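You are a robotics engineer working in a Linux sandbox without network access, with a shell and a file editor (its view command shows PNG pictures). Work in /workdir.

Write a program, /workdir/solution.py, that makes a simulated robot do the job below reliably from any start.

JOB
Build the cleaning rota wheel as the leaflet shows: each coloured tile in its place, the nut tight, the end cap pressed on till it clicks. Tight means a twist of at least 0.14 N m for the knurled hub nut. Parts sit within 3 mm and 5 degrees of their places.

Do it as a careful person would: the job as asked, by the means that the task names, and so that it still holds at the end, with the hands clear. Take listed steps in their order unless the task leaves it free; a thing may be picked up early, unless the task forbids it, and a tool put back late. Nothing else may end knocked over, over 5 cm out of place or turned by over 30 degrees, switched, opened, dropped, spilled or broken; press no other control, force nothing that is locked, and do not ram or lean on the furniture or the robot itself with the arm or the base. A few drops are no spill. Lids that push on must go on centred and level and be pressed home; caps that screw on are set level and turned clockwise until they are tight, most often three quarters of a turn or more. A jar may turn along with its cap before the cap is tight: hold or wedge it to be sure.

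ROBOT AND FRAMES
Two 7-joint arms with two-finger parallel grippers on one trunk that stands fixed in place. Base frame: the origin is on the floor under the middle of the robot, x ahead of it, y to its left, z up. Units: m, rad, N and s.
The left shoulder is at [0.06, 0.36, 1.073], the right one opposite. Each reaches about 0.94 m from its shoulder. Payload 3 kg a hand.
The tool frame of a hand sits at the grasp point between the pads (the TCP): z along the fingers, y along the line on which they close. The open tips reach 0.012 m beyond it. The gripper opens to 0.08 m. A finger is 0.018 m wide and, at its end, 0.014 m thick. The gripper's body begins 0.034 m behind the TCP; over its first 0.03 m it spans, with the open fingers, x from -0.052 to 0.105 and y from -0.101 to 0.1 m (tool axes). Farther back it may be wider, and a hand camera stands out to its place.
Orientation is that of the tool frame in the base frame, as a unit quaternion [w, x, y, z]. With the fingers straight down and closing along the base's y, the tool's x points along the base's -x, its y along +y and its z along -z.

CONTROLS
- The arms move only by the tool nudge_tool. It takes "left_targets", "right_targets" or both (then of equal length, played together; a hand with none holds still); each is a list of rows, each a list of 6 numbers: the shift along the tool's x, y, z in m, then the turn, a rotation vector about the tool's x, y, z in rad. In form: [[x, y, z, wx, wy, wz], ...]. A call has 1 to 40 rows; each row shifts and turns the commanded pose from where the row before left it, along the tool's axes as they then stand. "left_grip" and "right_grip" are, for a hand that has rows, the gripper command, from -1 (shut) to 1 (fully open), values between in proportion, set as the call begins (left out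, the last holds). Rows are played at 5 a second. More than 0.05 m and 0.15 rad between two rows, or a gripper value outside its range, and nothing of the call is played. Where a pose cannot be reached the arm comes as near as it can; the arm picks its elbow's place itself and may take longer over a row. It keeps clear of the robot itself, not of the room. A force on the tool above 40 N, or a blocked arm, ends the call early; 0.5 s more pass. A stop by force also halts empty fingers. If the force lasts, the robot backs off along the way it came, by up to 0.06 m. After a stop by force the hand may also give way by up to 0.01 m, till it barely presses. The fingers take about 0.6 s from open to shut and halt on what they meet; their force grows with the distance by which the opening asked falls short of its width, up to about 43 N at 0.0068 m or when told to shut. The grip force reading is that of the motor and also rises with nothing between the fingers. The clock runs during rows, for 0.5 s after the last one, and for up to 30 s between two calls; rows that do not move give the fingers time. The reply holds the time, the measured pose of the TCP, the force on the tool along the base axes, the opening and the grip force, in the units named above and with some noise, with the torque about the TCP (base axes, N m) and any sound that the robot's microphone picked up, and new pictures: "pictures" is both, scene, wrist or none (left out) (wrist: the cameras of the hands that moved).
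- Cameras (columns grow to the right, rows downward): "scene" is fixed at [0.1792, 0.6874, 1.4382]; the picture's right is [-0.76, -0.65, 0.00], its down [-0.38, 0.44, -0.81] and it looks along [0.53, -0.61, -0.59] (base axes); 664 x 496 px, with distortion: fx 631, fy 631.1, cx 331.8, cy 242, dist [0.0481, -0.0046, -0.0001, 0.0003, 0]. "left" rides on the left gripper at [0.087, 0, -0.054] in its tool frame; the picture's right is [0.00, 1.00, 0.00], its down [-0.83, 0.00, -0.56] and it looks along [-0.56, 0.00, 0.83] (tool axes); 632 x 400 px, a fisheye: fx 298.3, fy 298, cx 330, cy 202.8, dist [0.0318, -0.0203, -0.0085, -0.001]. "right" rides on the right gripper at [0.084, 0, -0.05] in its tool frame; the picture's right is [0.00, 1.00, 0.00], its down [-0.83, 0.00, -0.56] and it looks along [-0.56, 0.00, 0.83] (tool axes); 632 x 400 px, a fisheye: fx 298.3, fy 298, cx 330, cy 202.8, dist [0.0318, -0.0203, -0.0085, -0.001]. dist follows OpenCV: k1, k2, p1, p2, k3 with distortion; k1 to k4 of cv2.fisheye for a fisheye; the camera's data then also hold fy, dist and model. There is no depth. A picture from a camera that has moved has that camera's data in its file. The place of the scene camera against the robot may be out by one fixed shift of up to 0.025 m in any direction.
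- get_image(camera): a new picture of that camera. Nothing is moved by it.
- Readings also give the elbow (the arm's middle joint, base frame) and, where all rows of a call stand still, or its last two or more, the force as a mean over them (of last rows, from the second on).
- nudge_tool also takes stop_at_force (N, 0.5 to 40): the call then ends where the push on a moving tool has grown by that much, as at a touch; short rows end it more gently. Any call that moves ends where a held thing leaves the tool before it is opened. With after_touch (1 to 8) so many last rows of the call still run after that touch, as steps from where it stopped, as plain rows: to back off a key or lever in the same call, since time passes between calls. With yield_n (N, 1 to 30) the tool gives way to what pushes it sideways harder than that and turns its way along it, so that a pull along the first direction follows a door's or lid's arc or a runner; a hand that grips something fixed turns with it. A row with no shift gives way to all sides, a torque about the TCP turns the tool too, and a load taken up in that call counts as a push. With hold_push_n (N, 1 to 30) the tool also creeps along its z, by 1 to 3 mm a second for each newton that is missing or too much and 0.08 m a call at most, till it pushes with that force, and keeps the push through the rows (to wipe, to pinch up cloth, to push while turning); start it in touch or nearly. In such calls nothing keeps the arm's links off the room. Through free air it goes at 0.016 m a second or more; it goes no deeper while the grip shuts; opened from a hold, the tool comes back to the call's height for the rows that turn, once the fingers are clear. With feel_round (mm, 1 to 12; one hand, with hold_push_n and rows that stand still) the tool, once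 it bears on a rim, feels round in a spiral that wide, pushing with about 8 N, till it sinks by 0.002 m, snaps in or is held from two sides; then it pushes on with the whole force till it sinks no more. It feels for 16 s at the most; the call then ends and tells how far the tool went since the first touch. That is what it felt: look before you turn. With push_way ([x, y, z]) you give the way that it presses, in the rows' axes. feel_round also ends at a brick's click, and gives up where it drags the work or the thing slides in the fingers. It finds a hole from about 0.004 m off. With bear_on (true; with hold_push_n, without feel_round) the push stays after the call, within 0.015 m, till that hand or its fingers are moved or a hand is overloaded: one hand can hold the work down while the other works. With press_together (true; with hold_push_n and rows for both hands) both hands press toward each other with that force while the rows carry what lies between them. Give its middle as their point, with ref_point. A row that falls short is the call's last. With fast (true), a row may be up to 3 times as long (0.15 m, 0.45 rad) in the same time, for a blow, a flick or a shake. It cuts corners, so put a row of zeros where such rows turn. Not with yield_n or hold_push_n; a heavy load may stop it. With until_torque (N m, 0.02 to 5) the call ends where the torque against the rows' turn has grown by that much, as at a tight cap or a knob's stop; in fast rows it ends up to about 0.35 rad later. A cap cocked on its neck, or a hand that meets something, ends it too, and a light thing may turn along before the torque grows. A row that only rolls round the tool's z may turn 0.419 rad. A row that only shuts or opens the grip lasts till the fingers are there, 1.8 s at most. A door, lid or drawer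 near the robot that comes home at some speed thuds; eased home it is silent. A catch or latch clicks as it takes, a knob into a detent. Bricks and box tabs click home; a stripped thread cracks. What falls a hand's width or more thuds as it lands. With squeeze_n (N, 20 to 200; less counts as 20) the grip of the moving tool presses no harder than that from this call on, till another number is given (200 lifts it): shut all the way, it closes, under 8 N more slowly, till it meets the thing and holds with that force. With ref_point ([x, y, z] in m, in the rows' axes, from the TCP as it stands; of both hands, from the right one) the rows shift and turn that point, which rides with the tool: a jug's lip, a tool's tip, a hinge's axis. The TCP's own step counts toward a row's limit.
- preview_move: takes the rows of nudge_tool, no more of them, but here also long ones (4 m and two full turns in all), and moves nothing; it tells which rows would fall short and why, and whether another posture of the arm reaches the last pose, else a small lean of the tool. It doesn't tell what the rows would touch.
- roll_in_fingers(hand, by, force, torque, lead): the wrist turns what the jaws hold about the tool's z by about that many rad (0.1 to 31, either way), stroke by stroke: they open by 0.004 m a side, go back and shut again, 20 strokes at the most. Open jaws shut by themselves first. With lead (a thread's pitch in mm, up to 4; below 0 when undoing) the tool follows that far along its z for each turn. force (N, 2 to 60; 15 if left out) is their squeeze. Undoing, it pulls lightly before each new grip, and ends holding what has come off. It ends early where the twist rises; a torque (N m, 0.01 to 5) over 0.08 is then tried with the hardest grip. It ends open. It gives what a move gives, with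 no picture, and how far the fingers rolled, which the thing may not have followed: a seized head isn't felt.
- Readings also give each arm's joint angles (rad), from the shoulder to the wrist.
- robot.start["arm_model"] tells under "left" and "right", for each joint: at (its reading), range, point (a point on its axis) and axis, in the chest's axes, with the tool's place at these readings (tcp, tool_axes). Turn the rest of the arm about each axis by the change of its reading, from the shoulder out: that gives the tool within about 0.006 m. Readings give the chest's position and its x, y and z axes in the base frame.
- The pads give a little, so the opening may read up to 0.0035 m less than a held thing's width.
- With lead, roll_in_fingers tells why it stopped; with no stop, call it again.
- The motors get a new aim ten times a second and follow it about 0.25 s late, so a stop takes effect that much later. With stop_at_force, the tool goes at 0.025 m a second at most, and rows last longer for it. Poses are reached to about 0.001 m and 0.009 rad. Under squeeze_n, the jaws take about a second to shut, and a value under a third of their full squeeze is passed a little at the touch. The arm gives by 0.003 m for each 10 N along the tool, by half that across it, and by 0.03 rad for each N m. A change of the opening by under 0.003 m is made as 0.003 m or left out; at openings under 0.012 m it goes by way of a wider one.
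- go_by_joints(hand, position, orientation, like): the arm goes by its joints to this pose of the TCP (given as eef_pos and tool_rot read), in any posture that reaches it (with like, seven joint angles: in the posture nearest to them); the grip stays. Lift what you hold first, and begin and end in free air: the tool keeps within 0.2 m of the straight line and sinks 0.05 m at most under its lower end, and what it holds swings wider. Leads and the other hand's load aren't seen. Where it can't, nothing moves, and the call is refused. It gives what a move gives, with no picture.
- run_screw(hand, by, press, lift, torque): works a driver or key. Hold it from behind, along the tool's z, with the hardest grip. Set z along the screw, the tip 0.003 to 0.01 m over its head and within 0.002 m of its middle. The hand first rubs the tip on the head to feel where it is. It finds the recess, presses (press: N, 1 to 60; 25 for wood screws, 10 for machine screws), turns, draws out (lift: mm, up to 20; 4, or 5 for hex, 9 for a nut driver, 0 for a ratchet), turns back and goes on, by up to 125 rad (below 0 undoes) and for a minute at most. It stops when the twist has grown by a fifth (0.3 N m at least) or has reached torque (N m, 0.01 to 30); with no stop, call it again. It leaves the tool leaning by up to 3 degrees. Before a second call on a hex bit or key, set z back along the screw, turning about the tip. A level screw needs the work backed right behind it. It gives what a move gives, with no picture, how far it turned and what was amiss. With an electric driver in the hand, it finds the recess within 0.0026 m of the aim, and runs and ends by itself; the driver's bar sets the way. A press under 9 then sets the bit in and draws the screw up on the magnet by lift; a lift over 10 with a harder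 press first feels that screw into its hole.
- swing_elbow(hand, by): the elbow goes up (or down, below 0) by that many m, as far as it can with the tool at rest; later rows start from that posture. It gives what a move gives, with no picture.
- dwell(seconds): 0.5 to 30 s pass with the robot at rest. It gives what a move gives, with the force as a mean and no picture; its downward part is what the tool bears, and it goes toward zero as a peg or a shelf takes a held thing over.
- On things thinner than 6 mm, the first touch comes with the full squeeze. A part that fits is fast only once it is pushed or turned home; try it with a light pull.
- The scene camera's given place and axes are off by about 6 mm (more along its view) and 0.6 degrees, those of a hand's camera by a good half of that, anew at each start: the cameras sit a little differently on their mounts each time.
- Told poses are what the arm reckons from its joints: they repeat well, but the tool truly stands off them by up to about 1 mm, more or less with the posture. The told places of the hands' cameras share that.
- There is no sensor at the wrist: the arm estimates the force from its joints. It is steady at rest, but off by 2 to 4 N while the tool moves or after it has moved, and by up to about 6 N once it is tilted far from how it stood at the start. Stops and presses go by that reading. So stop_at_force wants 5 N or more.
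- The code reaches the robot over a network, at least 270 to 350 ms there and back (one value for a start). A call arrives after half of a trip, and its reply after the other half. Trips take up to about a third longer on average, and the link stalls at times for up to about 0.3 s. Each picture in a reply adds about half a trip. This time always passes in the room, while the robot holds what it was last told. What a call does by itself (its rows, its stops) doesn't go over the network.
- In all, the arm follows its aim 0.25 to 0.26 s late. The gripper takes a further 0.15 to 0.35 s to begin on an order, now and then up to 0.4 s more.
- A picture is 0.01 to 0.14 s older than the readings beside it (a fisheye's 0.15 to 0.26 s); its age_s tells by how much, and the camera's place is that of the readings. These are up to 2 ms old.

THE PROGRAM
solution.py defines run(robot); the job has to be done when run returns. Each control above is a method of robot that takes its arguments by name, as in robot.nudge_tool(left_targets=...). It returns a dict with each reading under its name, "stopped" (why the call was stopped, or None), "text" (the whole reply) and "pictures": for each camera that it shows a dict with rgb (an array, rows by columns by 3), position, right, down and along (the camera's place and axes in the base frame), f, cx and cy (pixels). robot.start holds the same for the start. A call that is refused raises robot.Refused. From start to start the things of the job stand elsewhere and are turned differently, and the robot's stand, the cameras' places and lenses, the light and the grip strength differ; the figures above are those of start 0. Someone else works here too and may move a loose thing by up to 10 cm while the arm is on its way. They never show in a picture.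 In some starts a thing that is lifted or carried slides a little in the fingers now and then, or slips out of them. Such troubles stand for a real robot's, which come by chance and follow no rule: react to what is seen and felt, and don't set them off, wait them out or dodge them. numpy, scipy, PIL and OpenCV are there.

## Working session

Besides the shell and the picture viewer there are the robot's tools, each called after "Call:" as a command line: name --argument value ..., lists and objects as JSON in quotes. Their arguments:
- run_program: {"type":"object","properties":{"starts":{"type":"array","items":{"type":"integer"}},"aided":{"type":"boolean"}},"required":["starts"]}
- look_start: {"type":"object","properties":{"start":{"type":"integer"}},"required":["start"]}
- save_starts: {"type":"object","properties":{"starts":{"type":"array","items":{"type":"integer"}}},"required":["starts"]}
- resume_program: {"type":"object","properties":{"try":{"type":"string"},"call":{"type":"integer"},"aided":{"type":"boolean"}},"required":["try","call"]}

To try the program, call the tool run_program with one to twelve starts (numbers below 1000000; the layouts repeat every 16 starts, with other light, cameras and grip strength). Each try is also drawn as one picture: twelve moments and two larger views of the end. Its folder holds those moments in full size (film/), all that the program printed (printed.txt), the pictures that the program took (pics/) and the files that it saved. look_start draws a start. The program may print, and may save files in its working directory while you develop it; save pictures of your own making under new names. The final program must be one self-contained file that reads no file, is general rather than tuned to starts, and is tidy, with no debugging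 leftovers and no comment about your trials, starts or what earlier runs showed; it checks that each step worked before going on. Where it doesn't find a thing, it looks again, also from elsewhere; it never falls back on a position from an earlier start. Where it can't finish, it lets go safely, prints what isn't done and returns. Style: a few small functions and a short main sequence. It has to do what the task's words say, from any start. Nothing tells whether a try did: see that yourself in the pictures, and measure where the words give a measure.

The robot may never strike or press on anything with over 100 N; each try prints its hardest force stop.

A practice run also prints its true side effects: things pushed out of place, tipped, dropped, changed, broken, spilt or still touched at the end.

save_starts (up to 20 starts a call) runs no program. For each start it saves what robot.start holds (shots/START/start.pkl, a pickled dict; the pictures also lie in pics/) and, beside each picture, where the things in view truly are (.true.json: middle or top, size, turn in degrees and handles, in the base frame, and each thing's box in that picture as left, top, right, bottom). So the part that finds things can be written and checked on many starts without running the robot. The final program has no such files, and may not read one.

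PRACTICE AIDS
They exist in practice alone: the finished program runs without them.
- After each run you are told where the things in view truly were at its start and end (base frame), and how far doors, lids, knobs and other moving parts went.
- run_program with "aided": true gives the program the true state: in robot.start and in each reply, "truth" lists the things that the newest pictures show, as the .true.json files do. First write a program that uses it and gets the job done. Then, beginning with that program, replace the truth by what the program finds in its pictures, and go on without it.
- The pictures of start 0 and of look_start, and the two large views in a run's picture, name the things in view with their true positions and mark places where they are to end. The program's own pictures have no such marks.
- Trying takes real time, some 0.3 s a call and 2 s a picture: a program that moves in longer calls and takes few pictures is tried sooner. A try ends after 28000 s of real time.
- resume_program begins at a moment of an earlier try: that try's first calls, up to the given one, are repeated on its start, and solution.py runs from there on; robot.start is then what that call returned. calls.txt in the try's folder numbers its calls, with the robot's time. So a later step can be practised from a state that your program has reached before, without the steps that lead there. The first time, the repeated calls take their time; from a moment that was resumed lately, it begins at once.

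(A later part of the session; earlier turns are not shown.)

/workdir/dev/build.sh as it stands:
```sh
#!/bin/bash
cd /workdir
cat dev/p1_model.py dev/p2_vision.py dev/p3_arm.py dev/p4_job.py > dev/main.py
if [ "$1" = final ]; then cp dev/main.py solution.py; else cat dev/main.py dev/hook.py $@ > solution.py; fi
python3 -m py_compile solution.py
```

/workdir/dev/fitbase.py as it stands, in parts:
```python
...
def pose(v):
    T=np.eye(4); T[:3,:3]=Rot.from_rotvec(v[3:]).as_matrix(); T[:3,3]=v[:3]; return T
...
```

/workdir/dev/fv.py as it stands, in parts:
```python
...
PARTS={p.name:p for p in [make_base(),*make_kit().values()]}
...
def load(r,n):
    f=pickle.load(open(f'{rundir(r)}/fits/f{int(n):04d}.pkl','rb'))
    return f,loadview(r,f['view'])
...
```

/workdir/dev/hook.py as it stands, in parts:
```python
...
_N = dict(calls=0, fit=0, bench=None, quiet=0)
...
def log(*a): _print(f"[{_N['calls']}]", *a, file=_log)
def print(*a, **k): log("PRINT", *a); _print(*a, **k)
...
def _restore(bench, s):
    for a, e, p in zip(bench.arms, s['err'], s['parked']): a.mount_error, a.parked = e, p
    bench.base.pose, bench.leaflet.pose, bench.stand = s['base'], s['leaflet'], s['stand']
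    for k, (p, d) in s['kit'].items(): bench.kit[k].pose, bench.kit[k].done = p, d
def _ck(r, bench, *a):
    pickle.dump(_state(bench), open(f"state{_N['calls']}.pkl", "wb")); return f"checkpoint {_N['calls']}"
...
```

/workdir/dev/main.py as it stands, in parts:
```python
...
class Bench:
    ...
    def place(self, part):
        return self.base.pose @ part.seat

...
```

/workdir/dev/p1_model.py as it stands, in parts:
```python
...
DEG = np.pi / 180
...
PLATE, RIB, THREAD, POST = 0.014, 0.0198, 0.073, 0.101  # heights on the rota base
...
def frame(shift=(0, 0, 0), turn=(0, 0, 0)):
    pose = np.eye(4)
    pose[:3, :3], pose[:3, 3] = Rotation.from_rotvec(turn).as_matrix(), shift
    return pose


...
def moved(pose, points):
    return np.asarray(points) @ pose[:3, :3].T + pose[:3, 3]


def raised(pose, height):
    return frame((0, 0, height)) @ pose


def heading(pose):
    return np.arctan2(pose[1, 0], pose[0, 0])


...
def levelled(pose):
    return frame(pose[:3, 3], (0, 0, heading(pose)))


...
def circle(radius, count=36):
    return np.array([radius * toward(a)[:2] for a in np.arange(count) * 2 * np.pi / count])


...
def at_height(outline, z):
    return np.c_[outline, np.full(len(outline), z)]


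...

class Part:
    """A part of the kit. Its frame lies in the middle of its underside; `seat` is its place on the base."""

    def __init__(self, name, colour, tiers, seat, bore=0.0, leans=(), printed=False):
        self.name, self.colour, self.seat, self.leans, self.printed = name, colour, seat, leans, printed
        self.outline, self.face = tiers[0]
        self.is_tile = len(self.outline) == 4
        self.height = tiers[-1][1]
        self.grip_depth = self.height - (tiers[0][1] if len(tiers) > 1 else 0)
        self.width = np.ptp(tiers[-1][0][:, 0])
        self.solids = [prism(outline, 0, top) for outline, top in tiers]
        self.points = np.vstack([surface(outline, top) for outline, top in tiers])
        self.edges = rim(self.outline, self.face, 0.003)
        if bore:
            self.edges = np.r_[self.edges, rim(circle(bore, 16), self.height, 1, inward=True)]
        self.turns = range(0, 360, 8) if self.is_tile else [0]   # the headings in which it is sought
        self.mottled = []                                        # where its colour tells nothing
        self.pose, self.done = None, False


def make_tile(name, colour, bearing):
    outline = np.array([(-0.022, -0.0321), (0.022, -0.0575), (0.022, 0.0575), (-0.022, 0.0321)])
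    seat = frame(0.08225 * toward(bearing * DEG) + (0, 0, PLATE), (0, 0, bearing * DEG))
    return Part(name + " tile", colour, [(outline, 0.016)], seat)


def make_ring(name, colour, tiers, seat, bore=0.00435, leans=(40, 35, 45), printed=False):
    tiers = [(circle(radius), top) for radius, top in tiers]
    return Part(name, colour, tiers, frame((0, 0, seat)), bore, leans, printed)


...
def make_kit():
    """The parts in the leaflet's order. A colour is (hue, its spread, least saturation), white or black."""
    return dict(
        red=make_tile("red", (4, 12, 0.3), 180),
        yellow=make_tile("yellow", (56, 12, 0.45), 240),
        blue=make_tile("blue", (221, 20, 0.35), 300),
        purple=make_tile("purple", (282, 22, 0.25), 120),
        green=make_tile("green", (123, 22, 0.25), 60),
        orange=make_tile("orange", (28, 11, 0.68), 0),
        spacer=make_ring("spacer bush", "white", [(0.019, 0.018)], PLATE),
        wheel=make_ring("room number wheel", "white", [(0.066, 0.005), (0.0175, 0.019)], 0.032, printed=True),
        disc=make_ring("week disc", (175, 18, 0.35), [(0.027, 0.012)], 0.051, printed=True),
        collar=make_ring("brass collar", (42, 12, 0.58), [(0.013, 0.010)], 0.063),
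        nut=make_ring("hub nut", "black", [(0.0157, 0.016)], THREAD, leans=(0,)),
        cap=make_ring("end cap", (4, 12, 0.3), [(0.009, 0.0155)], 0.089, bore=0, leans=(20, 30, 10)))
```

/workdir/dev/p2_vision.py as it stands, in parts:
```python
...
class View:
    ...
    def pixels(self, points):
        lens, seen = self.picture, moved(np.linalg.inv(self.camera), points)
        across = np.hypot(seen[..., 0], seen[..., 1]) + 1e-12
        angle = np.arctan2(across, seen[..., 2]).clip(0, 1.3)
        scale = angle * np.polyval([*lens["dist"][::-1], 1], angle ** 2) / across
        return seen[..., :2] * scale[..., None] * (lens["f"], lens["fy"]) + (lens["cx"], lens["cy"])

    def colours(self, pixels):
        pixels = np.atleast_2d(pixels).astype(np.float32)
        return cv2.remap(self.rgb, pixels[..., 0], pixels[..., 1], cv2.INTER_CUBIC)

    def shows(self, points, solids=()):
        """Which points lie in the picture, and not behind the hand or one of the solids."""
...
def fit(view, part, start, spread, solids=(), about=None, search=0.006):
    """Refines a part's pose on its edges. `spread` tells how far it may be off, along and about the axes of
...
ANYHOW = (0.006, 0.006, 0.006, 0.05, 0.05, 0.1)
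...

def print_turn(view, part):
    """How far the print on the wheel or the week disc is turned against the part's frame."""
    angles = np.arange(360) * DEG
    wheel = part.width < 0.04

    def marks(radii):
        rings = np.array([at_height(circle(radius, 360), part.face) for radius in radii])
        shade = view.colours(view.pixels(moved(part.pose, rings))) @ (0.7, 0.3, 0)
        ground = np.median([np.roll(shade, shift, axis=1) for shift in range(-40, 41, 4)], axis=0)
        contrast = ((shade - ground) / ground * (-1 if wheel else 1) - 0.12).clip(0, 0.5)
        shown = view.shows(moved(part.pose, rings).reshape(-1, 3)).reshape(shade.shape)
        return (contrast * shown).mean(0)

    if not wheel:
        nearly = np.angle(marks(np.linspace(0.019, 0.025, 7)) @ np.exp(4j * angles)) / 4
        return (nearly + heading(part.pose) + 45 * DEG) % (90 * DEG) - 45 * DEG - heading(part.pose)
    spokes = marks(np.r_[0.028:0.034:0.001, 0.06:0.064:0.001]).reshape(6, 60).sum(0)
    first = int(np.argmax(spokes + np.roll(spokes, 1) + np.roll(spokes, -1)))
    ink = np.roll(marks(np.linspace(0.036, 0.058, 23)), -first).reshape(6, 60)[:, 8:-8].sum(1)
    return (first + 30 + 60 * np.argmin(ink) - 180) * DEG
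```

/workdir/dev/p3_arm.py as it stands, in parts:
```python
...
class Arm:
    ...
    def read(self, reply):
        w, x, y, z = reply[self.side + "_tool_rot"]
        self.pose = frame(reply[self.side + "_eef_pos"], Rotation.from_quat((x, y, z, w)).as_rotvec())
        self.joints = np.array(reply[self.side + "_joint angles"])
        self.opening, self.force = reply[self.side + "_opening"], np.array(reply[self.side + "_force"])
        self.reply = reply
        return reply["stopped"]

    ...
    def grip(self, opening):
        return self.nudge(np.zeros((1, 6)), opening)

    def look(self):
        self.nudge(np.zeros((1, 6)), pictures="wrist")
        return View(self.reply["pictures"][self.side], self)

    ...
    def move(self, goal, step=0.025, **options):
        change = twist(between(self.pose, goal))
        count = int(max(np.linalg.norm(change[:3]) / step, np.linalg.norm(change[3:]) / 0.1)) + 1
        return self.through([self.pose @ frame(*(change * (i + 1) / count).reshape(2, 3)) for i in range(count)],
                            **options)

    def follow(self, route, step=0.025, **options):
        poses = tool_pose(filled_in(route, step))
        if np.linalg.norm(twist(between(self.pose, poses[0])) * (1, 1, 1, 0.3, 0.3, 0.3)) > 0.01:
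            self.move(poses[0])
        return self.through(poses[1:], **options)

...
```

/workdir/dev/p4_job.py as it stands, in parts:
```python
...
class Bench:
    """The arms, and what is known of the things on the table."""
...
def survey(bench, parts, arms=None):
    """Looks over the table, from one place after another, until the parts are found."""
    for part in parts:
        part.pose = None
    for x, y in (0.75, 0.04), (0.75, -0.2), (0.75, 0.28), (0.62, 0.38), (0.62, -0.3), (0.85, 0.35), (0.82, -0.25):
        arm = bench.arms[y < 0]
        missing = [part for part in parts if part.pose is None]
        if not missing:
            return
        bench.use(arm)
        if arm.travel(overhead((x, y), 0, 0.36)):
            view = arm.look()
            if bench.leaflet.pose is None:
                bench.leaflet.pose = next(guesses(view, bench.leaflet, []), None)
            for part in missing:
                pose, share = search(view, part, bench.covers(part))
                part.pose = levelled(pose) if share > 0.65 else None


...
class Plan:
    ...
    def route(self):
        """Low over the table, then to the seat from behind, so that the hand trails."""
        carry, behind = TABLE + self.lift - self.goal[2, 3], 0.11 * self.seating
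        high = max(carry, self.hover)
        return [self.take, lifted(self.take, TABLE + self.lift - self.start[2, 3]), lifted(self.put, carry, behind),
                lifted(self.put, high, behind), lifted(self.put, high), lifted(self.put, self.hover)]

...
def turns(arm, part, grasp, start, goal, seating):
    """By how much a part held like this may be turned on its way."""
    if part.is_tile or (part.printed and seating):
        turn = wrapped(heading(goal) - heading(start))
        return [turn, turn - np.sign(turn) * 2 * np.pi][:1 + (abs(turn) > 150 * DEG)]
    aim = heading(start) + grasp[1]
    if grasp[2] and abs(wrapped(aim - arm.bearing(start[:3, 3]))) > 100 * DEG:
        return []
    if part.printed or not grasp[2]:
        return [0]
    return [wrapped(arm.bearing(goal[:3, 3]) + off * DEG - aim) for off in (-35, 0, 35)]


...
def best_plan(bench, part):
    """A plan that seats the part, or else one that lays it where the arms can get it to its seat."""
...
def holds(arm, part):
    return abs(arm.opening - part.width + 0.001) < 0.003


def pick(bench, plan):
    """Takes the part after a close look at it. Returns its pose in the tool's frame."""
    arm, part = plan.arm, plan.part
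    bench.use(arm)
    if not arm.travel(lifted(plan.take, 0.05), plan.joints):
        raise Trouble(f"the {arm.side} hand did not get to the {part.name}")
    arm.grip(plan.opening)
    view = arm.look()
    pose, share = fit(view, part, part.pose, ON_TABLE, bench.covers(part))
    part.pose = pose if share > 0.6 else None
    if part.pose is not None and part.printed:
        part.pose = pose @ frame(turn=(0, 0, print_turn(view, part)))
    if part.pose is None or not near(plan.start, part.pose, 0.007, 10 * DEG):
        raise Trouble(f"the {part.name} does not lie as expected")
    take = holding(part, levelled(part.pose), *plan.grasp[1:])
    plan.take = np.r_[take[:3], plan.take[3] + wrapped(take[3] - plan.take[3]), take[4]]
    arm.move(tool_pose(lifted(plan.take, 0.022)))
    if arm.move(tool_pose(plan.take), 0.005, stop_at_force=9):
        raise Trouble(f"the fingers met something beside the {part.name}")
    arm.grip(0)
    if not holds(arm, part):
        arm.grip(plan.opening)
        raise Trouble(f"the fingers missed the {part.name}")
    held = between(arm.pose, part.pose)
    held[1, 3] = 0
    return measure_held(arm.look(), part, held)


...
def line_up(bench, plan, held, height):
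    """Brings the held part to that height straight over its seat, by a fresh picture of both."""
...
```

View /tmp/v.png

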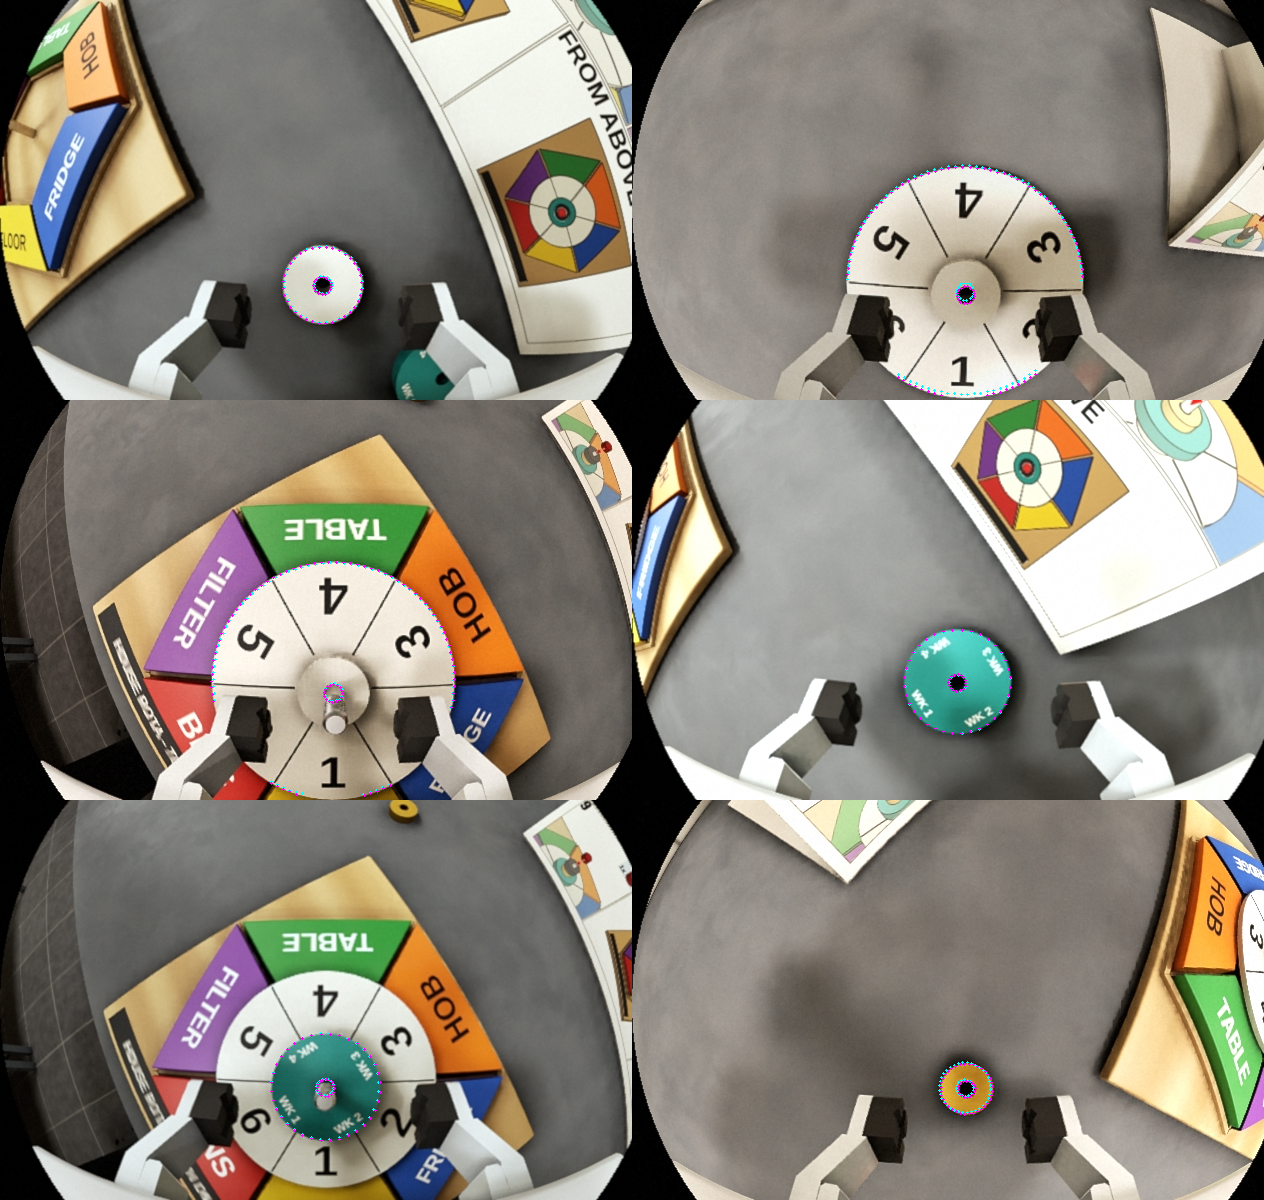

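```bash
cd /workdir; python3 - <<'E'
s=open('dev/p1_model.py').read()
s=s.replace("[(0.019, 0.018)]","[(0.0193, 0.018)]").replace("[(0.066, 0.005), (0.0175, 0.019)], 0.032, printed=True","[(0.067, 0.005), (0.0175, 0.019)], 0.032, marks=SPOKES").replace("[(0.027, 0.012)], 0.051, printed=True","[(0.0274, 0.012)], 0.051, marks=WEEKS").replace("[(0.013, 0.010)]","[(0.01325, 0.010)]")
s=s.replace("printed=False","marks=None").replace("self.printed = name, colour, seat, leans, printed","self.marks = name, colour, seat, leans, marks").replace("bore, leans, printed)","bore, leans, marks)")
s=s.replace("[(-0.022, -0.0321), (0.022, -0.0575), (0.022, 0.0575), (-0.022, 0.0321)]","[(-0.0221, -0.0323), (0.0221, -0.0578), (0.0221, 0.0578), (-0.0221, 0.0323)]")
s=s.replace('''class Part:
''','''# Print that repeats round a part: how often, the bearing of one mark, its radii, and whether it is light (1) or dark (-1)
SPOKES = (6, 30 * DEG, np.r_[0.027:0.034:0.001, 0.06:0.064:0.001], -1)
WEEKS = (4, 0, np.linspace(0.019, 0.025, 7), 1)


class Part:
''')
open('dev/p1_model.py','w').write(s)
s=open('dev/p2_vision.py').read()
s=s[:s.index('def print_turn')]+'''def by_print(view, part, pose):
    """A round part's pose, turned by the least angle that matches its print, if it has any."""
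    if part.marks is None:
        return pose
    count, bearing, radii, sign = part.marks
    rings = moved(pose, np.array([at_height(circle(radius, 360), part.face) for radius in radii]))
    shade = view.colours(view.pixels(rings)) @ (0.7, 0.3, 0) + 1
    ground = np.median([np.roll(shade, shift, axis=1) for shift in range(-40, 41, 4)], axis=0)
    ink = (sign * (shade / ground - 1) - 0.1).clip(0, 0.5) * view.shows(rings.reshape(-1, 3)).reshape(shade.shape)
    turn = np.angle(ink.sum(0) @ np.exp(1j * count * (np.arange(360) * DEG - bearing))) / count
    return pose @ frame(turn=(0, 0, turn))


'''
open('dev/p2_vision.py','w').write(s)
s=open('dev/p4_job.py').read()
s=s.replace("part.pose = levelled(pose) if share > 0.65 else None","part.pose = levelled(by_print(view, part, pose)) if share > 0.65 else None")
s=s.replace('''    part.pose = pose if share > 0.6 else None
    if part.pose is not None and part.printed:
        part.pose = pose @ frame(turn=(0, 0, print_turn(view, part)))
''','''    part.pose = by_print(view, part, pose) if share > 0.6 else None
''').replace("(part.printed and seating)","(part.marks and seating)").replace("part.printed","part.marks").replace("part.width + 0.001) < 0.003","part.width + 0.002) < 0.003")
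open('dev/p4_job.py','w').write(s)
E
cat > dev/embed.py <<'E'
"""python3 dev/embed.py run statecall -> prints a line defining _S"""
import sys,glob,pickle,base64
p=glob.glob(f'/workdir/runs/{int(sys.argv[1]):03d}_*')[0]+f'/state{sys.argv[2]}.pkl'
print("import base64\n_S=pickle.loads(base64.b64decode(%r))"%base64.b64encode(open(p,'rb').read()).decode())
E
python3 dev/embed.py 9 336 > /tmp/s.py
cat > /tmp/x.py <<'E'
def tr(name):
    for t in _N.get('truth') or []:
        if name in t['name']: log('TRUTH',t)
def _run(robot):
    bench=Bench(robot); _restore(bench,_S); kit=bench.kit
    kit['collar'].done=True; bench.arms[0].parked=False; bench.arms[1].parked=True
    part=kit['nut']
    plan=best_plan(bench,part)
    arm,held=plan.arm,pick(bench,plan)
    arm.follow(plan.route())
    top=POST-part.seat[2,3]
    held,goal=line_up(bench,plan,held,top+0.006)
    held,goal=line_up(bench,plan,held,top+0.003)
    _ck(0,bench); log('HELD',held.tolist(),'GOAL',goal.tolist())
    arm.move(raised(goal,top-0.012),0.001,stop_at_force=6)
    log('z above seat',(arm.pose[2,3]-goal[2,3])*1e3)
    fit(arm.look(),part,arm.pose@held,ANYHOW); tr('nut')
    for i in range(2):
        arm.read(robot.roll_in_fingers(hand=arm.side,by=6.28,force=15,lead=1.25,torque=0.2))
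        log('z above seat',(arm.pose[2,3]-goal[2,3])*1e3)
        fit(arm.look(),part,arm.pose@held,ANYHOW); tr('nut'); tr('base'); tr('wheel')
E
dev/build.sh /tmp/s.py /tmp/x.py; python3 - <<'E'
exec(open('dev/fv.py').read().split("if __name__")[0])
for n in (129,130,137,138,139,146):
    f,v=load(9,n); p=PARTS[f['name']]; pose,sh=fit(v,p,f['start'],f['spread'],f['solids']); print(n,p.name,pose[:3,3]*1e3,heading(by_print(v,p,pose))/DEG,[t['yaw']+90 for t in v.truth if t['name']==p.name])
E
sed -n '360,368p' runs/009_start4/calls.txt | cut -c1-120
```

```text
129 room number wheel [943.4  290.91 740.36] -1.0394275876849883 [-1.0]
130 room number wheel [943.7  290.99 740.53] -61.05505522598739 [-1.0]
137 room number wheel [673.01  57.57 771.76] 0.23499674198167392 [61.0]
138 week disc [ 860.91 -227.88  740.21] -9.927507041377563 [-8.0]
139 week disc [ 861.02 -227.62  740.64] -10.674923479482082 [-8.0]
146 week disc [673.68  56.51 790.36] 1.0348725634790663 [4.0]
360 685.8 s nudge_tool
361 688.2 s nudge_tool
362 689.6 s nudge_tool
363 690.8 s nudge_tool
364 691.8 s nudge_tool
365 699.6 s nudge_tool
366 703.1 s go_by_joints
367 706.2 s go_by_joints
368 707.4 s nudge_tool
```

Call:
resume_program --try "009_start4" --call 364 --aided true

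```text
start 4: the program ran to its end; ended at 790 s after 23 calls; force stops 0; side effects: none; picture: runs/010_start4/film.png
truly, at the start (base frame, m): rota base middle [0.736, 0.055, 0.79], turned -88.0 degrees; red chore tile middle [0.784, 0.307, 0.748], turned -87.0 degrees; yellow chore tile middle [0.602, 0.331, 0.748], turned -87.0 degrees; blue chore tile middle [0.696, -0.181, 0.748], turned -95.0 degrees; orange chore tile middle [0.77, -0.164, 0.748], turned -94.0 degrees; green chore tile middle [0.702, 0.305, 0.748], turned -71.0 degrees; purple chore tile middle [0.603, -0.19, 0.748], turned -75.0 degrees; spacer bush middle [0.832, -0.144, 0.749], turned -84.0 degrees; room number wheel middle [0.944, 0.291, 0.749], turned -91.0 degrees; week disc middle [0.861, -0.227, 0.746], turned -98.0 degrees; brass collar middle [0.847, 0.229, 0.745], turned -97.0 degrees; knurled hub nut middle [0.777, -0.303, 0.748], turned -91.0 degrees; end cap middle [0.622, -0.302, 0.748], turned -88.0 degrees
truly, at the end (base frame, m): rota base middle [0.662, 0.058, 0.79], turned -88.0 degrees; red chore tile middle [0.592, 0.056, 0.762], turned -88.0 degrees; yellow chore tile middle [0.635, -0.014, 0.762], turned -28.0 degrees; blue chore tile middle [0.717, -0.012, 0.762], turned 32.0 degrees; orange chore tile middle [0.756, 0.061, 0.762], turned 92.0 degrees; green chore tile middle [0.713, 0.13, 0.762], turned 152.0 degrees; purple chore tile middle [0.631, 0.129, 0.762], turned -148.0 degrees; room number wheel middle [0.674, 0.058, 0.781], turned -29.0 degrees; week disc middle [0.674, 0.058, 0.797], turned -86.0 degrees; brass collar middle [0.674, 0.058, 0.808], turned -99.0 degrees; knurled hub nut middle [0.674, 0.058, 0.827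], turned -90.0 degrees; end cap middle [0.622, -0.302, 0.748], turned -88.0 degrees; leaflet middle [1.034, -0.056, 0.873], turned -97.0 degrees
```

```bash
cd /workdir; cut -c1-520 runs/010_start4/log.txt; python3 dev/fv.py 10 1 2 3 5 7 9
```

```text
[0] > best_plan hub nut
[0] < best_plan right take [ 0.78 -0.3   0.75] aim 120->120 lean 0 back 0.000 open 0.047 lift 0.07 seating True goal [0.67 0.06] cost 1.1 q [ 0.1   0.7  -0.02  1.47  0.02  0.97  1.12] cpu 0.4
[1]   . nudge l 2  t=693.8 [0.671, 0.0636, 0.9098] F [0.9, 2.4, 1.4] op 0.0356  
[2]   . go_by l 0  t=697.2 [0.4197, 0.5196, 1.0398] F [0.2, -0.2, 0.4] op 0.0356 ('q', [-0.36, -0.436, -0.056, 2.604, -0.028, 0.972, -0.4]) 
[3]   . go_by r 0  t=700.5 [0.776, -0.3045, 0.9101] F [1.9, -0.3, 0.4] op 0.063 ('q', [0.108, 0.696, -0.04, 1.464, 0.026, 0.984, 1.115]) 
[4]   . nudge r 5  t=702.6 [0.7777, -0.3038, 0.8037] F [1.1, -1.1, -1.2] op 0.063  
[5]   . nudge r 1 {'right_grip': 0.185} t=704.0 [0.7776, -0.3038, 0.8039] F [1.4, -1.1, -1.0] op 0.0472  
[6]   fit#1 hub nut share=0.96 at [ 777.7  -303.57  740.68] h=-0.0 tilt=0.0 change [1.31 0.81 0.68] r[-0.04 -0.02 -0.01]
[7]   . nudge r 2  t=706.5 [0.7773, -0.3037, 0.7774] F [0.0, -1.8, -0.8] op 0.0472  
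[8]   . nudge r 5 {'stop_at_force': 9} t=708.2 [0.7776, -0.3037, 0.7544] F [1.2, -1.1, -0.2] op 0.0472  
[9]   . nudge r 1 {'right_grip': -1.0} t=710.2 [0.7776, -0.3037, 0.7543] F [1.4, -1.2, -0.4] op 0.0313  
[10]   fit#2 hub nut share=1.00 at [ 777.28 -302.2   741.85] h=-0.0 tilt=0.2 change [-0.29  1.44  1.17] r[ 0.14  0.15 -0.  ] held [ 1.51  0.47 12.44]
[11]   . nudge r 22  t=716.6 [0.6742, 0.0574, 0.8665] F [1.0, -1.3, -0.6] op 0.0313  
[12]   fit#3 hub nut share=0.86 at [674.15  58.56 854.11] h=0.4 tilt=0.8 change [ 0.33 -0.3   0.15] r[ 0.27  0.04 -0.01] held [ 1.09  0.61 12.29]
[12]   fit#4 base share=1.00 at [674.7   57.66 740.3 ] h=1.3 tilt=0.1 change [1.08 0.5  0.13] r[0.04 0.02 0.  ]
[13]   . nudge r 1 {'stop_at_force': 10} t=718.9 [0.6753, 0.0562, 0.8599] F [1.9, -0.6, -0.6] op 0.0313  
[14]   . nudge r 1 {'stop_at_force': 10} t=719.9 [0.6743, 0.0571, 0.8598] F [0.7, -1.2, -0.6] op 0.0313  
[15]   . nudge r 1 {'stop_at_force': 10} t=721.0 [0.675, 0.0565, 0.8596] F [0.2, -1.7, -0.1] op 0.0313  
[16]   fit#5 hub nut share=0.81 at [674.87  57.87 847.34] h=0.3 tilt=0.4 change [-0.14  0.24  0.06] r[ 0.06 -0.05 -0.  ] held [ 1.37  0.6  12.23]
[16]   fit#6 base share=1.00 at [674.8   57.92 740.31] h=1.3 tilt=0.1 change [0.11 0.26 0.01] r[ 0.01  0.01 -0.01]
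[17]   . nudge r 1 {'stop_at_force': 10} t=723.2 [0.6751, 0.0565, 0.8562] F [0.3, -1.6, -0.3] op 0.0313  
[17] HELD [[-0.4963250117180053, 0.8680516029181309, -0.012161308086897053, 0.0013742135714225334], [0.868124224230963, 0.49634449351404536, -0.0015732328730675737, 0.0006014421811445514], [0.004670550985629379, -0.01133836097273166, -0.9999248109352733, 0.012234252133529577], [0.0, 0.0, 0.0, 1.0]] GOAL [[-0.5014247287848761, 0.8651883034085359, 0.004737194114020667, 0.674970433754206], [0.8651157979996841, 0.5014446376055766, -0.01131067937762433, 0.056659066972051635], [-0.01216130808689706, -0.001573232873067579
[18]   . nudge r 15 {'stop_at_force': 6} t=727.1 [0.6748, 0.0569, 0.8414] F [1.0, -1.6, -0.3] op 0.0313  
[18] z above seat 15.835268995203823
[19]   fit#7 hub nut share=0.81 at [674.45  58.24 829.2 ] h=0.3 tilt=0.1 change [-0.15 -0.02  0.05] r[ 0.04  0.09 -0.01]
[19] TRUTH {'name': 'knurled hub nut', 'centre': [0.674, 0.058, 0.835], 'size': [0.032, 0.032, 0.016], 'yaw': -90.0, 'tilt': 0, 'foot_top_z': [0.827, 0.844]}
[20]   . roll_ r 0 {'by': 6.28, 'force': 15, 'lead': 1.25, 'torque': 0.2} t=757.6 [0.674, 0.0579, 0.8405] F [0.5, -1.0, -0.1] op 0.0482  fingers rolled: 6.283 | strokes: 3
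[20] z above seat 14.93526899520381
[21]   fit#8 hub nut share=0.12 at [674.42  59.97 828.92] h=0.3 tilt=2.4 change [0.58 0.75 0.78] r[ 1.43  1.81 -0.07]
[21] TRUTH {'name': 'knurled hub nut', 'centre': [0.674, 0.058, 0.828], 'size': [0.032, 0.032, 0.016], 'yaw': -90.0, 'tilt': 0, 'foot_top_z': [0.82, 0.836]}
[21] TRUTH {'name': 'rota base', 'centre': [0.662, 0.058, 0.79], 'size': [0.26, 0.252, 0.101], 'yaw': -88.0, 'tilt': 0, 'foot_top_z': [0.74, 0.841]}
[21] TRUTH {'name': 'room number wheel', 'centre': [0.673, 0.058, 0.781], 'size': [0.132, 0.132, 0.019], 'yaw': -29.0, 'tilt': 0, 'foot_top_z': [0.772, 0.791]}
[22]   . roll_ r 0 {'by': 6.28, 'force': 15, 'lead': 1.25, 'torque': 0.2} t=789.1 [0.6741, 0.0583, 0.8391] F [0.5, -1.9, -0.6] op 0.0482  fingers rolled: 6.283 | strokes: 3
[22] z above seat 13.535268995203742
[23]   fit#9 hub nut share=0.12 at [674.49  60.39 827.83] h=0.1 tilt=1.3 change [0.57 0.86 1.  ] r[0.66 0.99 0.  ]
[23] TRUTH {'name': 'knurled hub nut', 'centre': [0.674, 0.058, 0.827], 'size': [0.032, 0.032, 0.016], 'yaw': -90.0, 'tilt': 0, 'foot_top_z': [0.819, 0.835]}
[23] TRUTH {'name': 'rota base', 'centre': [0.662, 0.058, 0.79], 'size': [0.26, 0.252, 0.101], 'yaw': -88.0, 'tilt': 0, 'foot_top_z': [0.74, 0.841]}
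[23] TRUTH {'name': 'room number wheel', 'centre': [0.674, 0.058, 0.781], 'size': [0.132, 0.132, 0.019], 'yaw': -29.0, 'tilt': 0, 'foot_top_z': [0.772, 0.791]}
1 hub nut was 0.96 now 0.96 [ 777.7  -303.57  740.68] tilt 0.0
2 hub nut was 1.00 now 1.00 [ 777.28 -302.2   741.85] tilt 0.2
3 hub nut was 0.86 now 0.86 [674.15  58.56 854.11] tilt 0.8
5 hub nut was 0.81 now 0.81 [674.87  57.87 847.34] tilt 0.4
7 hub nut was 0.81 now 0.81 [674.45  58.24 829.2 ] tilt 0.1
9 hub nut was 0.12 now 0.12 [674.49  60.39 827.83] tilt 1.3
```

View /tmp/v.png

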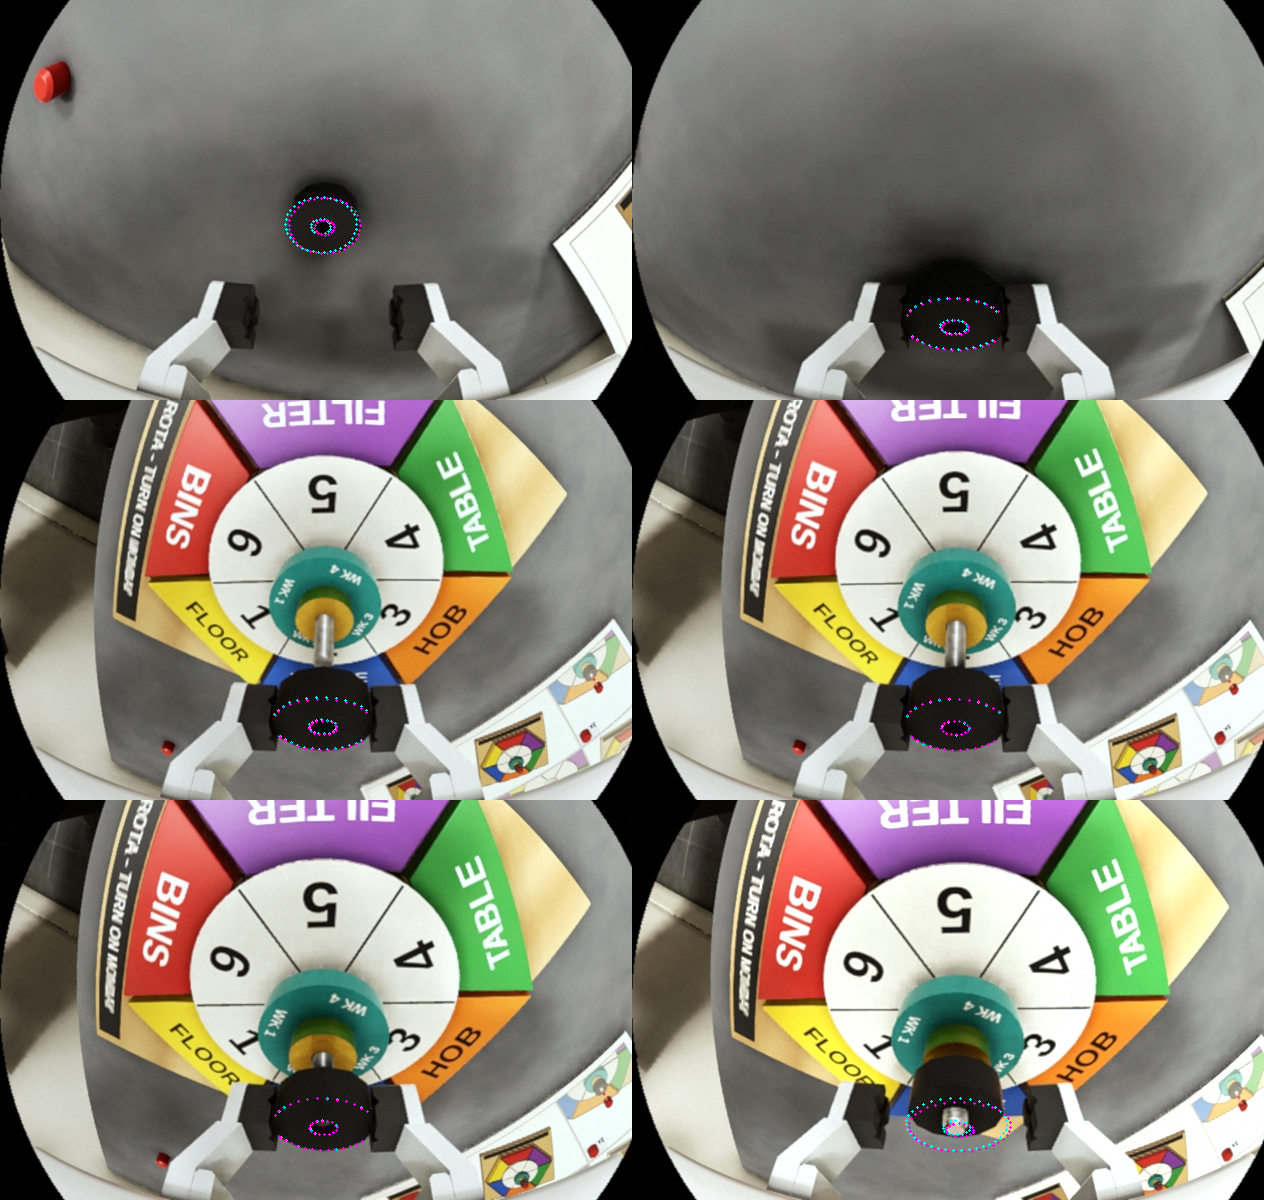

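```bash
cd /workdir; tail -3 runs/010_start4/calls.txt; sed -i 's/THREAD, leans=(0,))/THREAD)/; s/, bore=0, leans=(20, 30, 10)))/, bore=0))/' dev/p1_model.py; python3 dev/embed.py 10 17 > /tmp/s.py
cat > /tmp/x.py <<'E'
def tr(name):
    for t in _N.get('truth') or []:
        if name in t['name']: log('TRUTH',t)
def _run(robot):
    bench=Bench(robot); _restore(bench,_S); kit=bench.kit
    part=kit['nut']; arm=bench.arms[1]
    arm.move(raised(arm.pose,0.819+0.0145-arm.pose[2,3]),0.003)
    for i in range(3):
        arm.read(robot.roll_in_fingers(hand=arm.side,by=31,force=15,lead=1.25,torque=0.2))
        log(arm.reply['text']); log({k:v for k,v in arm.reply.items() if not k.startswith(('left','right','chest','text','pictures','truth'))})
        txt=arm.reply['text']
        fit(arm.look(),part,bench.place(part),ANYHOW); tr('nut'); tr('base'); tr('wheel'); tr('week')
        if 'twist' in txt: break
    part.done=True
    _ck(0,bench)
    arm.move(raised(arm.pose,0.04))
    part=kit['cap']
    plan=best_plan(bench,part)
    arm,held=plan.arm,pick(bench,plan)
    arm.follow(plan.route())
    top=POST-part.seat[2,3]
    held,goal=line_up(bench,plan,held,top+0.006)
    held,goal=line_up(bench,plan,held,top+0.003)
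    _ck(0,bench); log('HELD',held.tolist(),'GOAL',goal.tolist())
    arm.move(raised(goal,0.0),0.001,stop_at_force=5)
    log('z above seat',(arm.pose[2,3]-goal[2,3])*1e3)
    fit(arm.look(),part,arm.pose@held,ANYHOW); tr('cap')
    arm.grip(0.03); arm.move(raised(arm.pose,0.03))
    fit(arm.look(),part,bench.place(part),ANYHOW); tr('cap')
E
dev/build.sh /tmp/s.py /tmp/x.py
```

```text
385 758.7 s nudge_tool
386 789.1 s roll_in_fingers
387 790.1 s nudge_tool
```

Call:
resume_program --try "010_start4" --call 387 --aided true

```text
start 4: the program ran to its end; ended at 946 s after 28 calls; force stops 0; side effects: none; picture: runs/011_start4/film.png
truly, at the start (base frame, m): rota base middle [0.736, 0.055, 0.79], turned -88.0 degrees; red chore tile middle [0.784, 0.307, 0.748], turned -87.0 degrees; yellow chore tile middle [0.602, 0.331, 0.748], turned -87.0 degrees; blue chore tile middle [0.696, -0.181, 0.748], turned -95.0 degrees; orange chore tile middle [0.77, -0.164, 0.748], turned -94.0 degrees; green chore tile middle [0.702, 0.305, 0.748], turned -71.0 degrees; purple chore tile middle [0.603, -0.19, 0.748], turned -75.0 degrees; spacer bush middle [0.832, -0.144, 0.749], turned -84.0 degrees; room number wheel middle [0.944, 0.291, 0.749], turned -91.0 degrees; week disc middle [0.861, -0.227, 0.746], turned -98.0 degrees; brass collar middle [0.847, 0.229, 0.745], turned -97.0 degrees; knurled hub nut middle [0.777, -0.303, 0.748], turned -91.0 degrees; end cap middle [0.622, -0.302, 0.748], turned -88.0 degrees
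truly, at the end (base frame, m): rota base middle [0.662, 0.057, 0.79], turned -88.0 degrees; red chore tile middle [0.591, 0.056, 0.762], turned -88.0 degrees; yellow chore tile middle [0.635, -0.014, 0.762], turned -28.0 degrees; blue chore tile middle [0.716, -0.012, 0.762], turned 32.0 degrees; orange chore tile middle [0.756, 0.06, 0.762], turned 92.0 degrees; green chore tile middle [0.713, 0.13, 0.762], turned 152.0 degrees; purple chore tile middle [0.631, 0.128, 0.762], turned -149.0 degrees; room number wheel middle [0.673, 0.058, 0.781], turned -29.0 degrees; week disc middle [0.674, 0.058, 0.797], turned -86.0 degrees; brass collar middle [0.674, 0.057, 0.808], turned -99.0 degrees; knurled hub nut middle [0.674, 0.058, 0.822], turned -81.0 degrees; end cap middle [0.673, 0.058, 0.842], turned -95.0 degrees; leaflet middle [1.034, -0.056, 0.873], turned -97.0 degrees
```

```bash
cd /workdir; grep -v "^left_\|^right_\|^chest\|HELD" runs/011_start4/log.txt | cut -c1-420; ls runs/011_start4/fits | grep -c f0;  python3 dev/fv.py 11 1 2 3 6 8 9
```

```text
[1]   . nudge r 2  t=791.5 [0.6741, 0.0581, 0.8337] F [0.4, -1.1, -0.1] op 0.0482  
[2]   . roll_ r 0 {'by': 31, 'force': 15, 'lead': 1.25, 'torque': 0.2} t=856.6 [0.674, 0.0577, 0.831] F [0.4, -1.7, -2.3] op 0.0486  fingers rolled: 16.057 | strokes: 6
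[2] t: 856.6
fingers rolled: 16.057
strokes: 6
[2] {'stopped': None, 't': 856.6, 'fingers rolled': 16.057, 'strokes': 6}
[3]   fit#1 hub nut share=0.67 at [674.5   57.46 816.82] h=1.3 tilt=0.2 change [-0.38 -0.55  3.51] r[-0.11 -0.14  0.01]
[3] TRUTH {'name': 'knurled hub nut', 'centre': [0.674, 0.058, 0.823], 'size': [0.032, 0.032, 0.016], 'yaw': 68.0, 'tilt': 0, 'foot_top_z': [0.815, 0.831]}
[3] TRUTH {'name': 'rota base', 'centre': [0.662, 0.058, 0.79], 'size': [0.26, 0.252, 0.101], 'yaw': -88.0, 'tilt': 0, 'foot_top_z': [0.74, 0.841]}
[3] TRUTH {'name': 'room number wheel', 'centre': [0.673, 0.058, 0.781], 'size': [0.132, 0.132, 0.019], 'yaw': -29.0, 'tilt': 0, 'foot_top_z': [0.772, 0.791]}
[3] TRUTH {'name': 'week disc', 'centre': [0.674, 0.058, 0.797], 'size': [0.054, 0.054, 0.012], 'yaw': -86.0, 'tilt': 0, 'foot_top_z': [0.791, 0.803]}
[4]   . roll_ r 0 {'by': 31, 'force': 15, 'lead': 1.25, 'torque': 0.2} t=907.6 [0.6738, 0.0578, 0.8299] F [1.4, -1.1, 0.1] op 0.0486  fingers rolled: 8.587 | strokes: 5 | stopped: the twist at the wrist rose to the torque asked for
[4] t: 907.6
fingers rolled: 8.587
strokes: 5
stopped: the twist at the wrist rose to the torque asked for
[4] {'stopped': 'the twist at the wrist rose to the torque asked for', 't': 907.6, 'fingers rolled': 8.587, 'strokes': 5}
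[5]   fit#2 hub nut share=0.62 at [674.23  57.52 815.09] h=1.3 tilt=0.1 change [-0.64 -0.48  1.77] r[-0.01 -0.06 -0.  ]
[5] TRUTH {'name': 'knurled hub nut', 'centre': [0.674, 0.058, 0.822], 'size': [0.032, 0.032, 0.016], 'yaw': -81.0, 'tilt': 0, 'foot_top_z': [0.814, 0.83]}
[5] TRUTH {'name': 'rota base', 'centre': [0.662, 0.057, 0.79], 'size': [0.26, 0.252, 0.101], 'yaw': -88.0, 'tilt': 0, 'foot_top_z': [0.74, 0.841]}
[5] TRUTH {'name': 'room number wheel', 'centre': [0.673, 0.058, 0.781], 'size': [0.132, 0.132, 0.019], 'yaw': -29.0, 'tilt': 0, 'foot_top_z': [0.772, 0.791]}
[5] TRUTH {'name': 'week disc', 'centre': [0.674, 0.058, 0.797], 'size': [0.054, 0.054, 0.012], 'yaw': -86.0, 'tilt': 0, 'foot_top_z': [0.791, 0.803]}
[6]   . nudge r 2  t=910.2 [0.6739, 0.0578, 0.8705] F [0.4, -1.7, -0.9] op 0.0486  
[6] > best_plan end cap
[6] < best_plan right take [ 0.62 -0.31  0.76] aim 75->69 lean 40 back 0.004 open 0.034 lift 0.04 seating True goal [0.67 0.06] cost 0.5 q [ 0.06  0.29 -0.11  2.2   1.09  0.83  0.95] cpu 0.2
[7]   . nudge r 2  t=911.6 [0.6738, 0.0578, 0.9088] F [0.8, -0.2, -1.3] op 0.0486  
[8]   . go_by r 0  t=914.2 [0.6195, -0.3069, 0.9104] F [-0.2, 0.5, -2.1] op 0.0486 ('q', [0.063, 0.278, -0.108, 2.206, 1.08, 0.829, 0.96]) 
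[9]   . nudge r 5  t=915.9 [0.6199, -0.3069, 0.8073] F [1.3, 0.5, -1.2] op 0.0486  
[10]   . nudge r 1 {'right_grip': -0.15} t=917.4 [0.6198, -0.3066, 0.8066] F [1.4, 1.2, -2.3] op 0.0335  
[11]   fit#3 end cap share=0.97 at [ 621.83 -303.36  740.05] h=-0.0 tilt=0.0 change [ 1.09 -1.01  0.1 ] r[-0. -0. -0.]
[12]   . nudge r 2  t=919.7 [0.6204, -0.3071, 0.7784] F [0.7, 1.1, 0.2] op 0.0335  
[13]   . nudge r 5 {'stop_at_force': 9} t=921.6 [0.6209, -0.3088, 0.758] F [0.7, 0.1, 0.5] op 0.0335  
[14]   . nudge r 1 {'right_grip': -1.0} t=923.0 [0.6208, -0.3088, 0.758] F [0.7, 0.1, 0.6] op 0.0169  
[15]   fit#4 end cap share=0.65 at [ 622.72 -303.37  740.81] h=-0.0 tilt=0.1 change [0.51 0.09 0.75] r[ 0.12 -0.03 -0.03] held [-6.66  0.48 16.86]
[16]   . nudge r 22  t=929.4 [0.6734, 0.0542, 0.8691] F [0.7, -0.3, -0.5] op 0.0169  
[17]   fit#5 end cap share=0.65 at [676.27  59.33 851.25] h=-6.1 tilt=0.3 change [ 0.29  0.08 -0.66] r[ 0.25 -0.1   0.01] held [-6.96  0.74 17.46]
[17]   fit#6 base share=1.00 at [673.88  57.02 740.17] h=1.3 tilt=0.1 change [-0.94 -0.88 -0.14] r[-0.04 -0.04 -0.  ]
[18]   . nudge r 1 {'stop_at_force': 10} t=931.7 [0.6712, 0.0522, 0.8645] F [0.4, 0.7, -0.9] op 0.0169  
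[19]   fit#7 end cap share=0.73 at [674.92  58.98 845.63] h=-6.2 tilt=0.4 change [ 0.68  1.57 -1.37] r[-0.25  0.05  0.  ] held [-6.53  1.   19.59]
[19]   fit#8 base share=1.00 at [673.75  57.26 740.36] h=1.3 tilt=0.1 change [-0.12  0.25  0.18] r[-0.   -0.02  0.01]
[20]   . nudge r 1 {'stop_at_force': 10} t=933.9 [0.6699, 0.0513, 0.8635] F [0.5, 1.5, -1.1] op 0.0169  
[21]   . nudge r 1 {'stop_at_force': 10} t=934.9 [0.6701, 0.0499, 0.8634] F [0.6, 1.5, -1.5] op 0.0169  
[22]   . nudge r 1 {'stop_at_force': 10} t=936.0 [0.6702, 0.0511, 0.8634] F [0.3, 0.9, -1.5] op 0.0169  
[23]   . nudge r 1 {'stop_at_force': 10} t=937.1 [0.6704, 0.0508, 0.8644] F [0.6, 0.6, -0.9] op 0.0169  
[24]   . nudge r 16 {'stop_at_force': 5} t=941.4 [0.671, 0.0516, 0.851] F [1.7, 0.4, -0.5] op 0.0169  stopped in row 16 (right hand): the force on the tool changed by as much as was asked; the commanded pose now lies on the row's line, as far along as the tool got
[24] z above seat 2.414117153847317
[25]   fit#9 end cap share=0.68 at [674.58  57.69 830.77] h=-6.6 tilt=1.1 change [-0.05 -0.6  -1.01] r[-1.1   0.06 -0.  ]
[25] TRUTH {'name': 'end cap', 'centre': [0.673, 0.058, 0.842], 'size': [0.018, 0.018, 0.017], 'yaw': -95.0, 'tilt': 1, 'foot_top_z': [0.833, 0.85]}
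[26]   . nudge r 1 {'right_grip': -0.25} t=943.7 [0.671, 0.0516, 0.8509] F [1.2, 0.3, -1.2] op 0.0299  
[27]   . nudge r 2  t=944.9 [0.6706, 0.0514, 0.8807] F [-0.1, 0.1, -2.0] op 0.0299  
[28]   fit#10 end cap share=0.72 at [674.09  56.93 837.28] h=1.3 tilt=2.6 change [ 0.37 -0.53  7.92] r[-2.3   0.98  0.01]
[28] TRUTH {'name': 'end cap', 'centre': [0.673, 0.058, 0.842], 'size': [0.018, 0.018, 0.017], 'yaw': -95.0, 'tilt': 0, 'foot_top_z': [0.833, 0.85]}
10
1 hub nut was 0.67 now 0.67 [674.5   57.46 816.82] tilt 0.2
2 hub nut was 0.62 now 0.62 [674.23  57.52 815.09] tilt 0.1
3 end cap was 0.97 now 0.97 [ 621.83 -303.36  740.05] tilt 0.0
6 base was 1.00 now 1.00 [673.88  57.02 740.17] tilt 0.1
8 base was 1.00 now 1.00 [673.75  57.26 740.36] tilt 0.1
9 end cap was 0.68 now 0.68 [674.58  57.69 830.77] tilt 1.1
```

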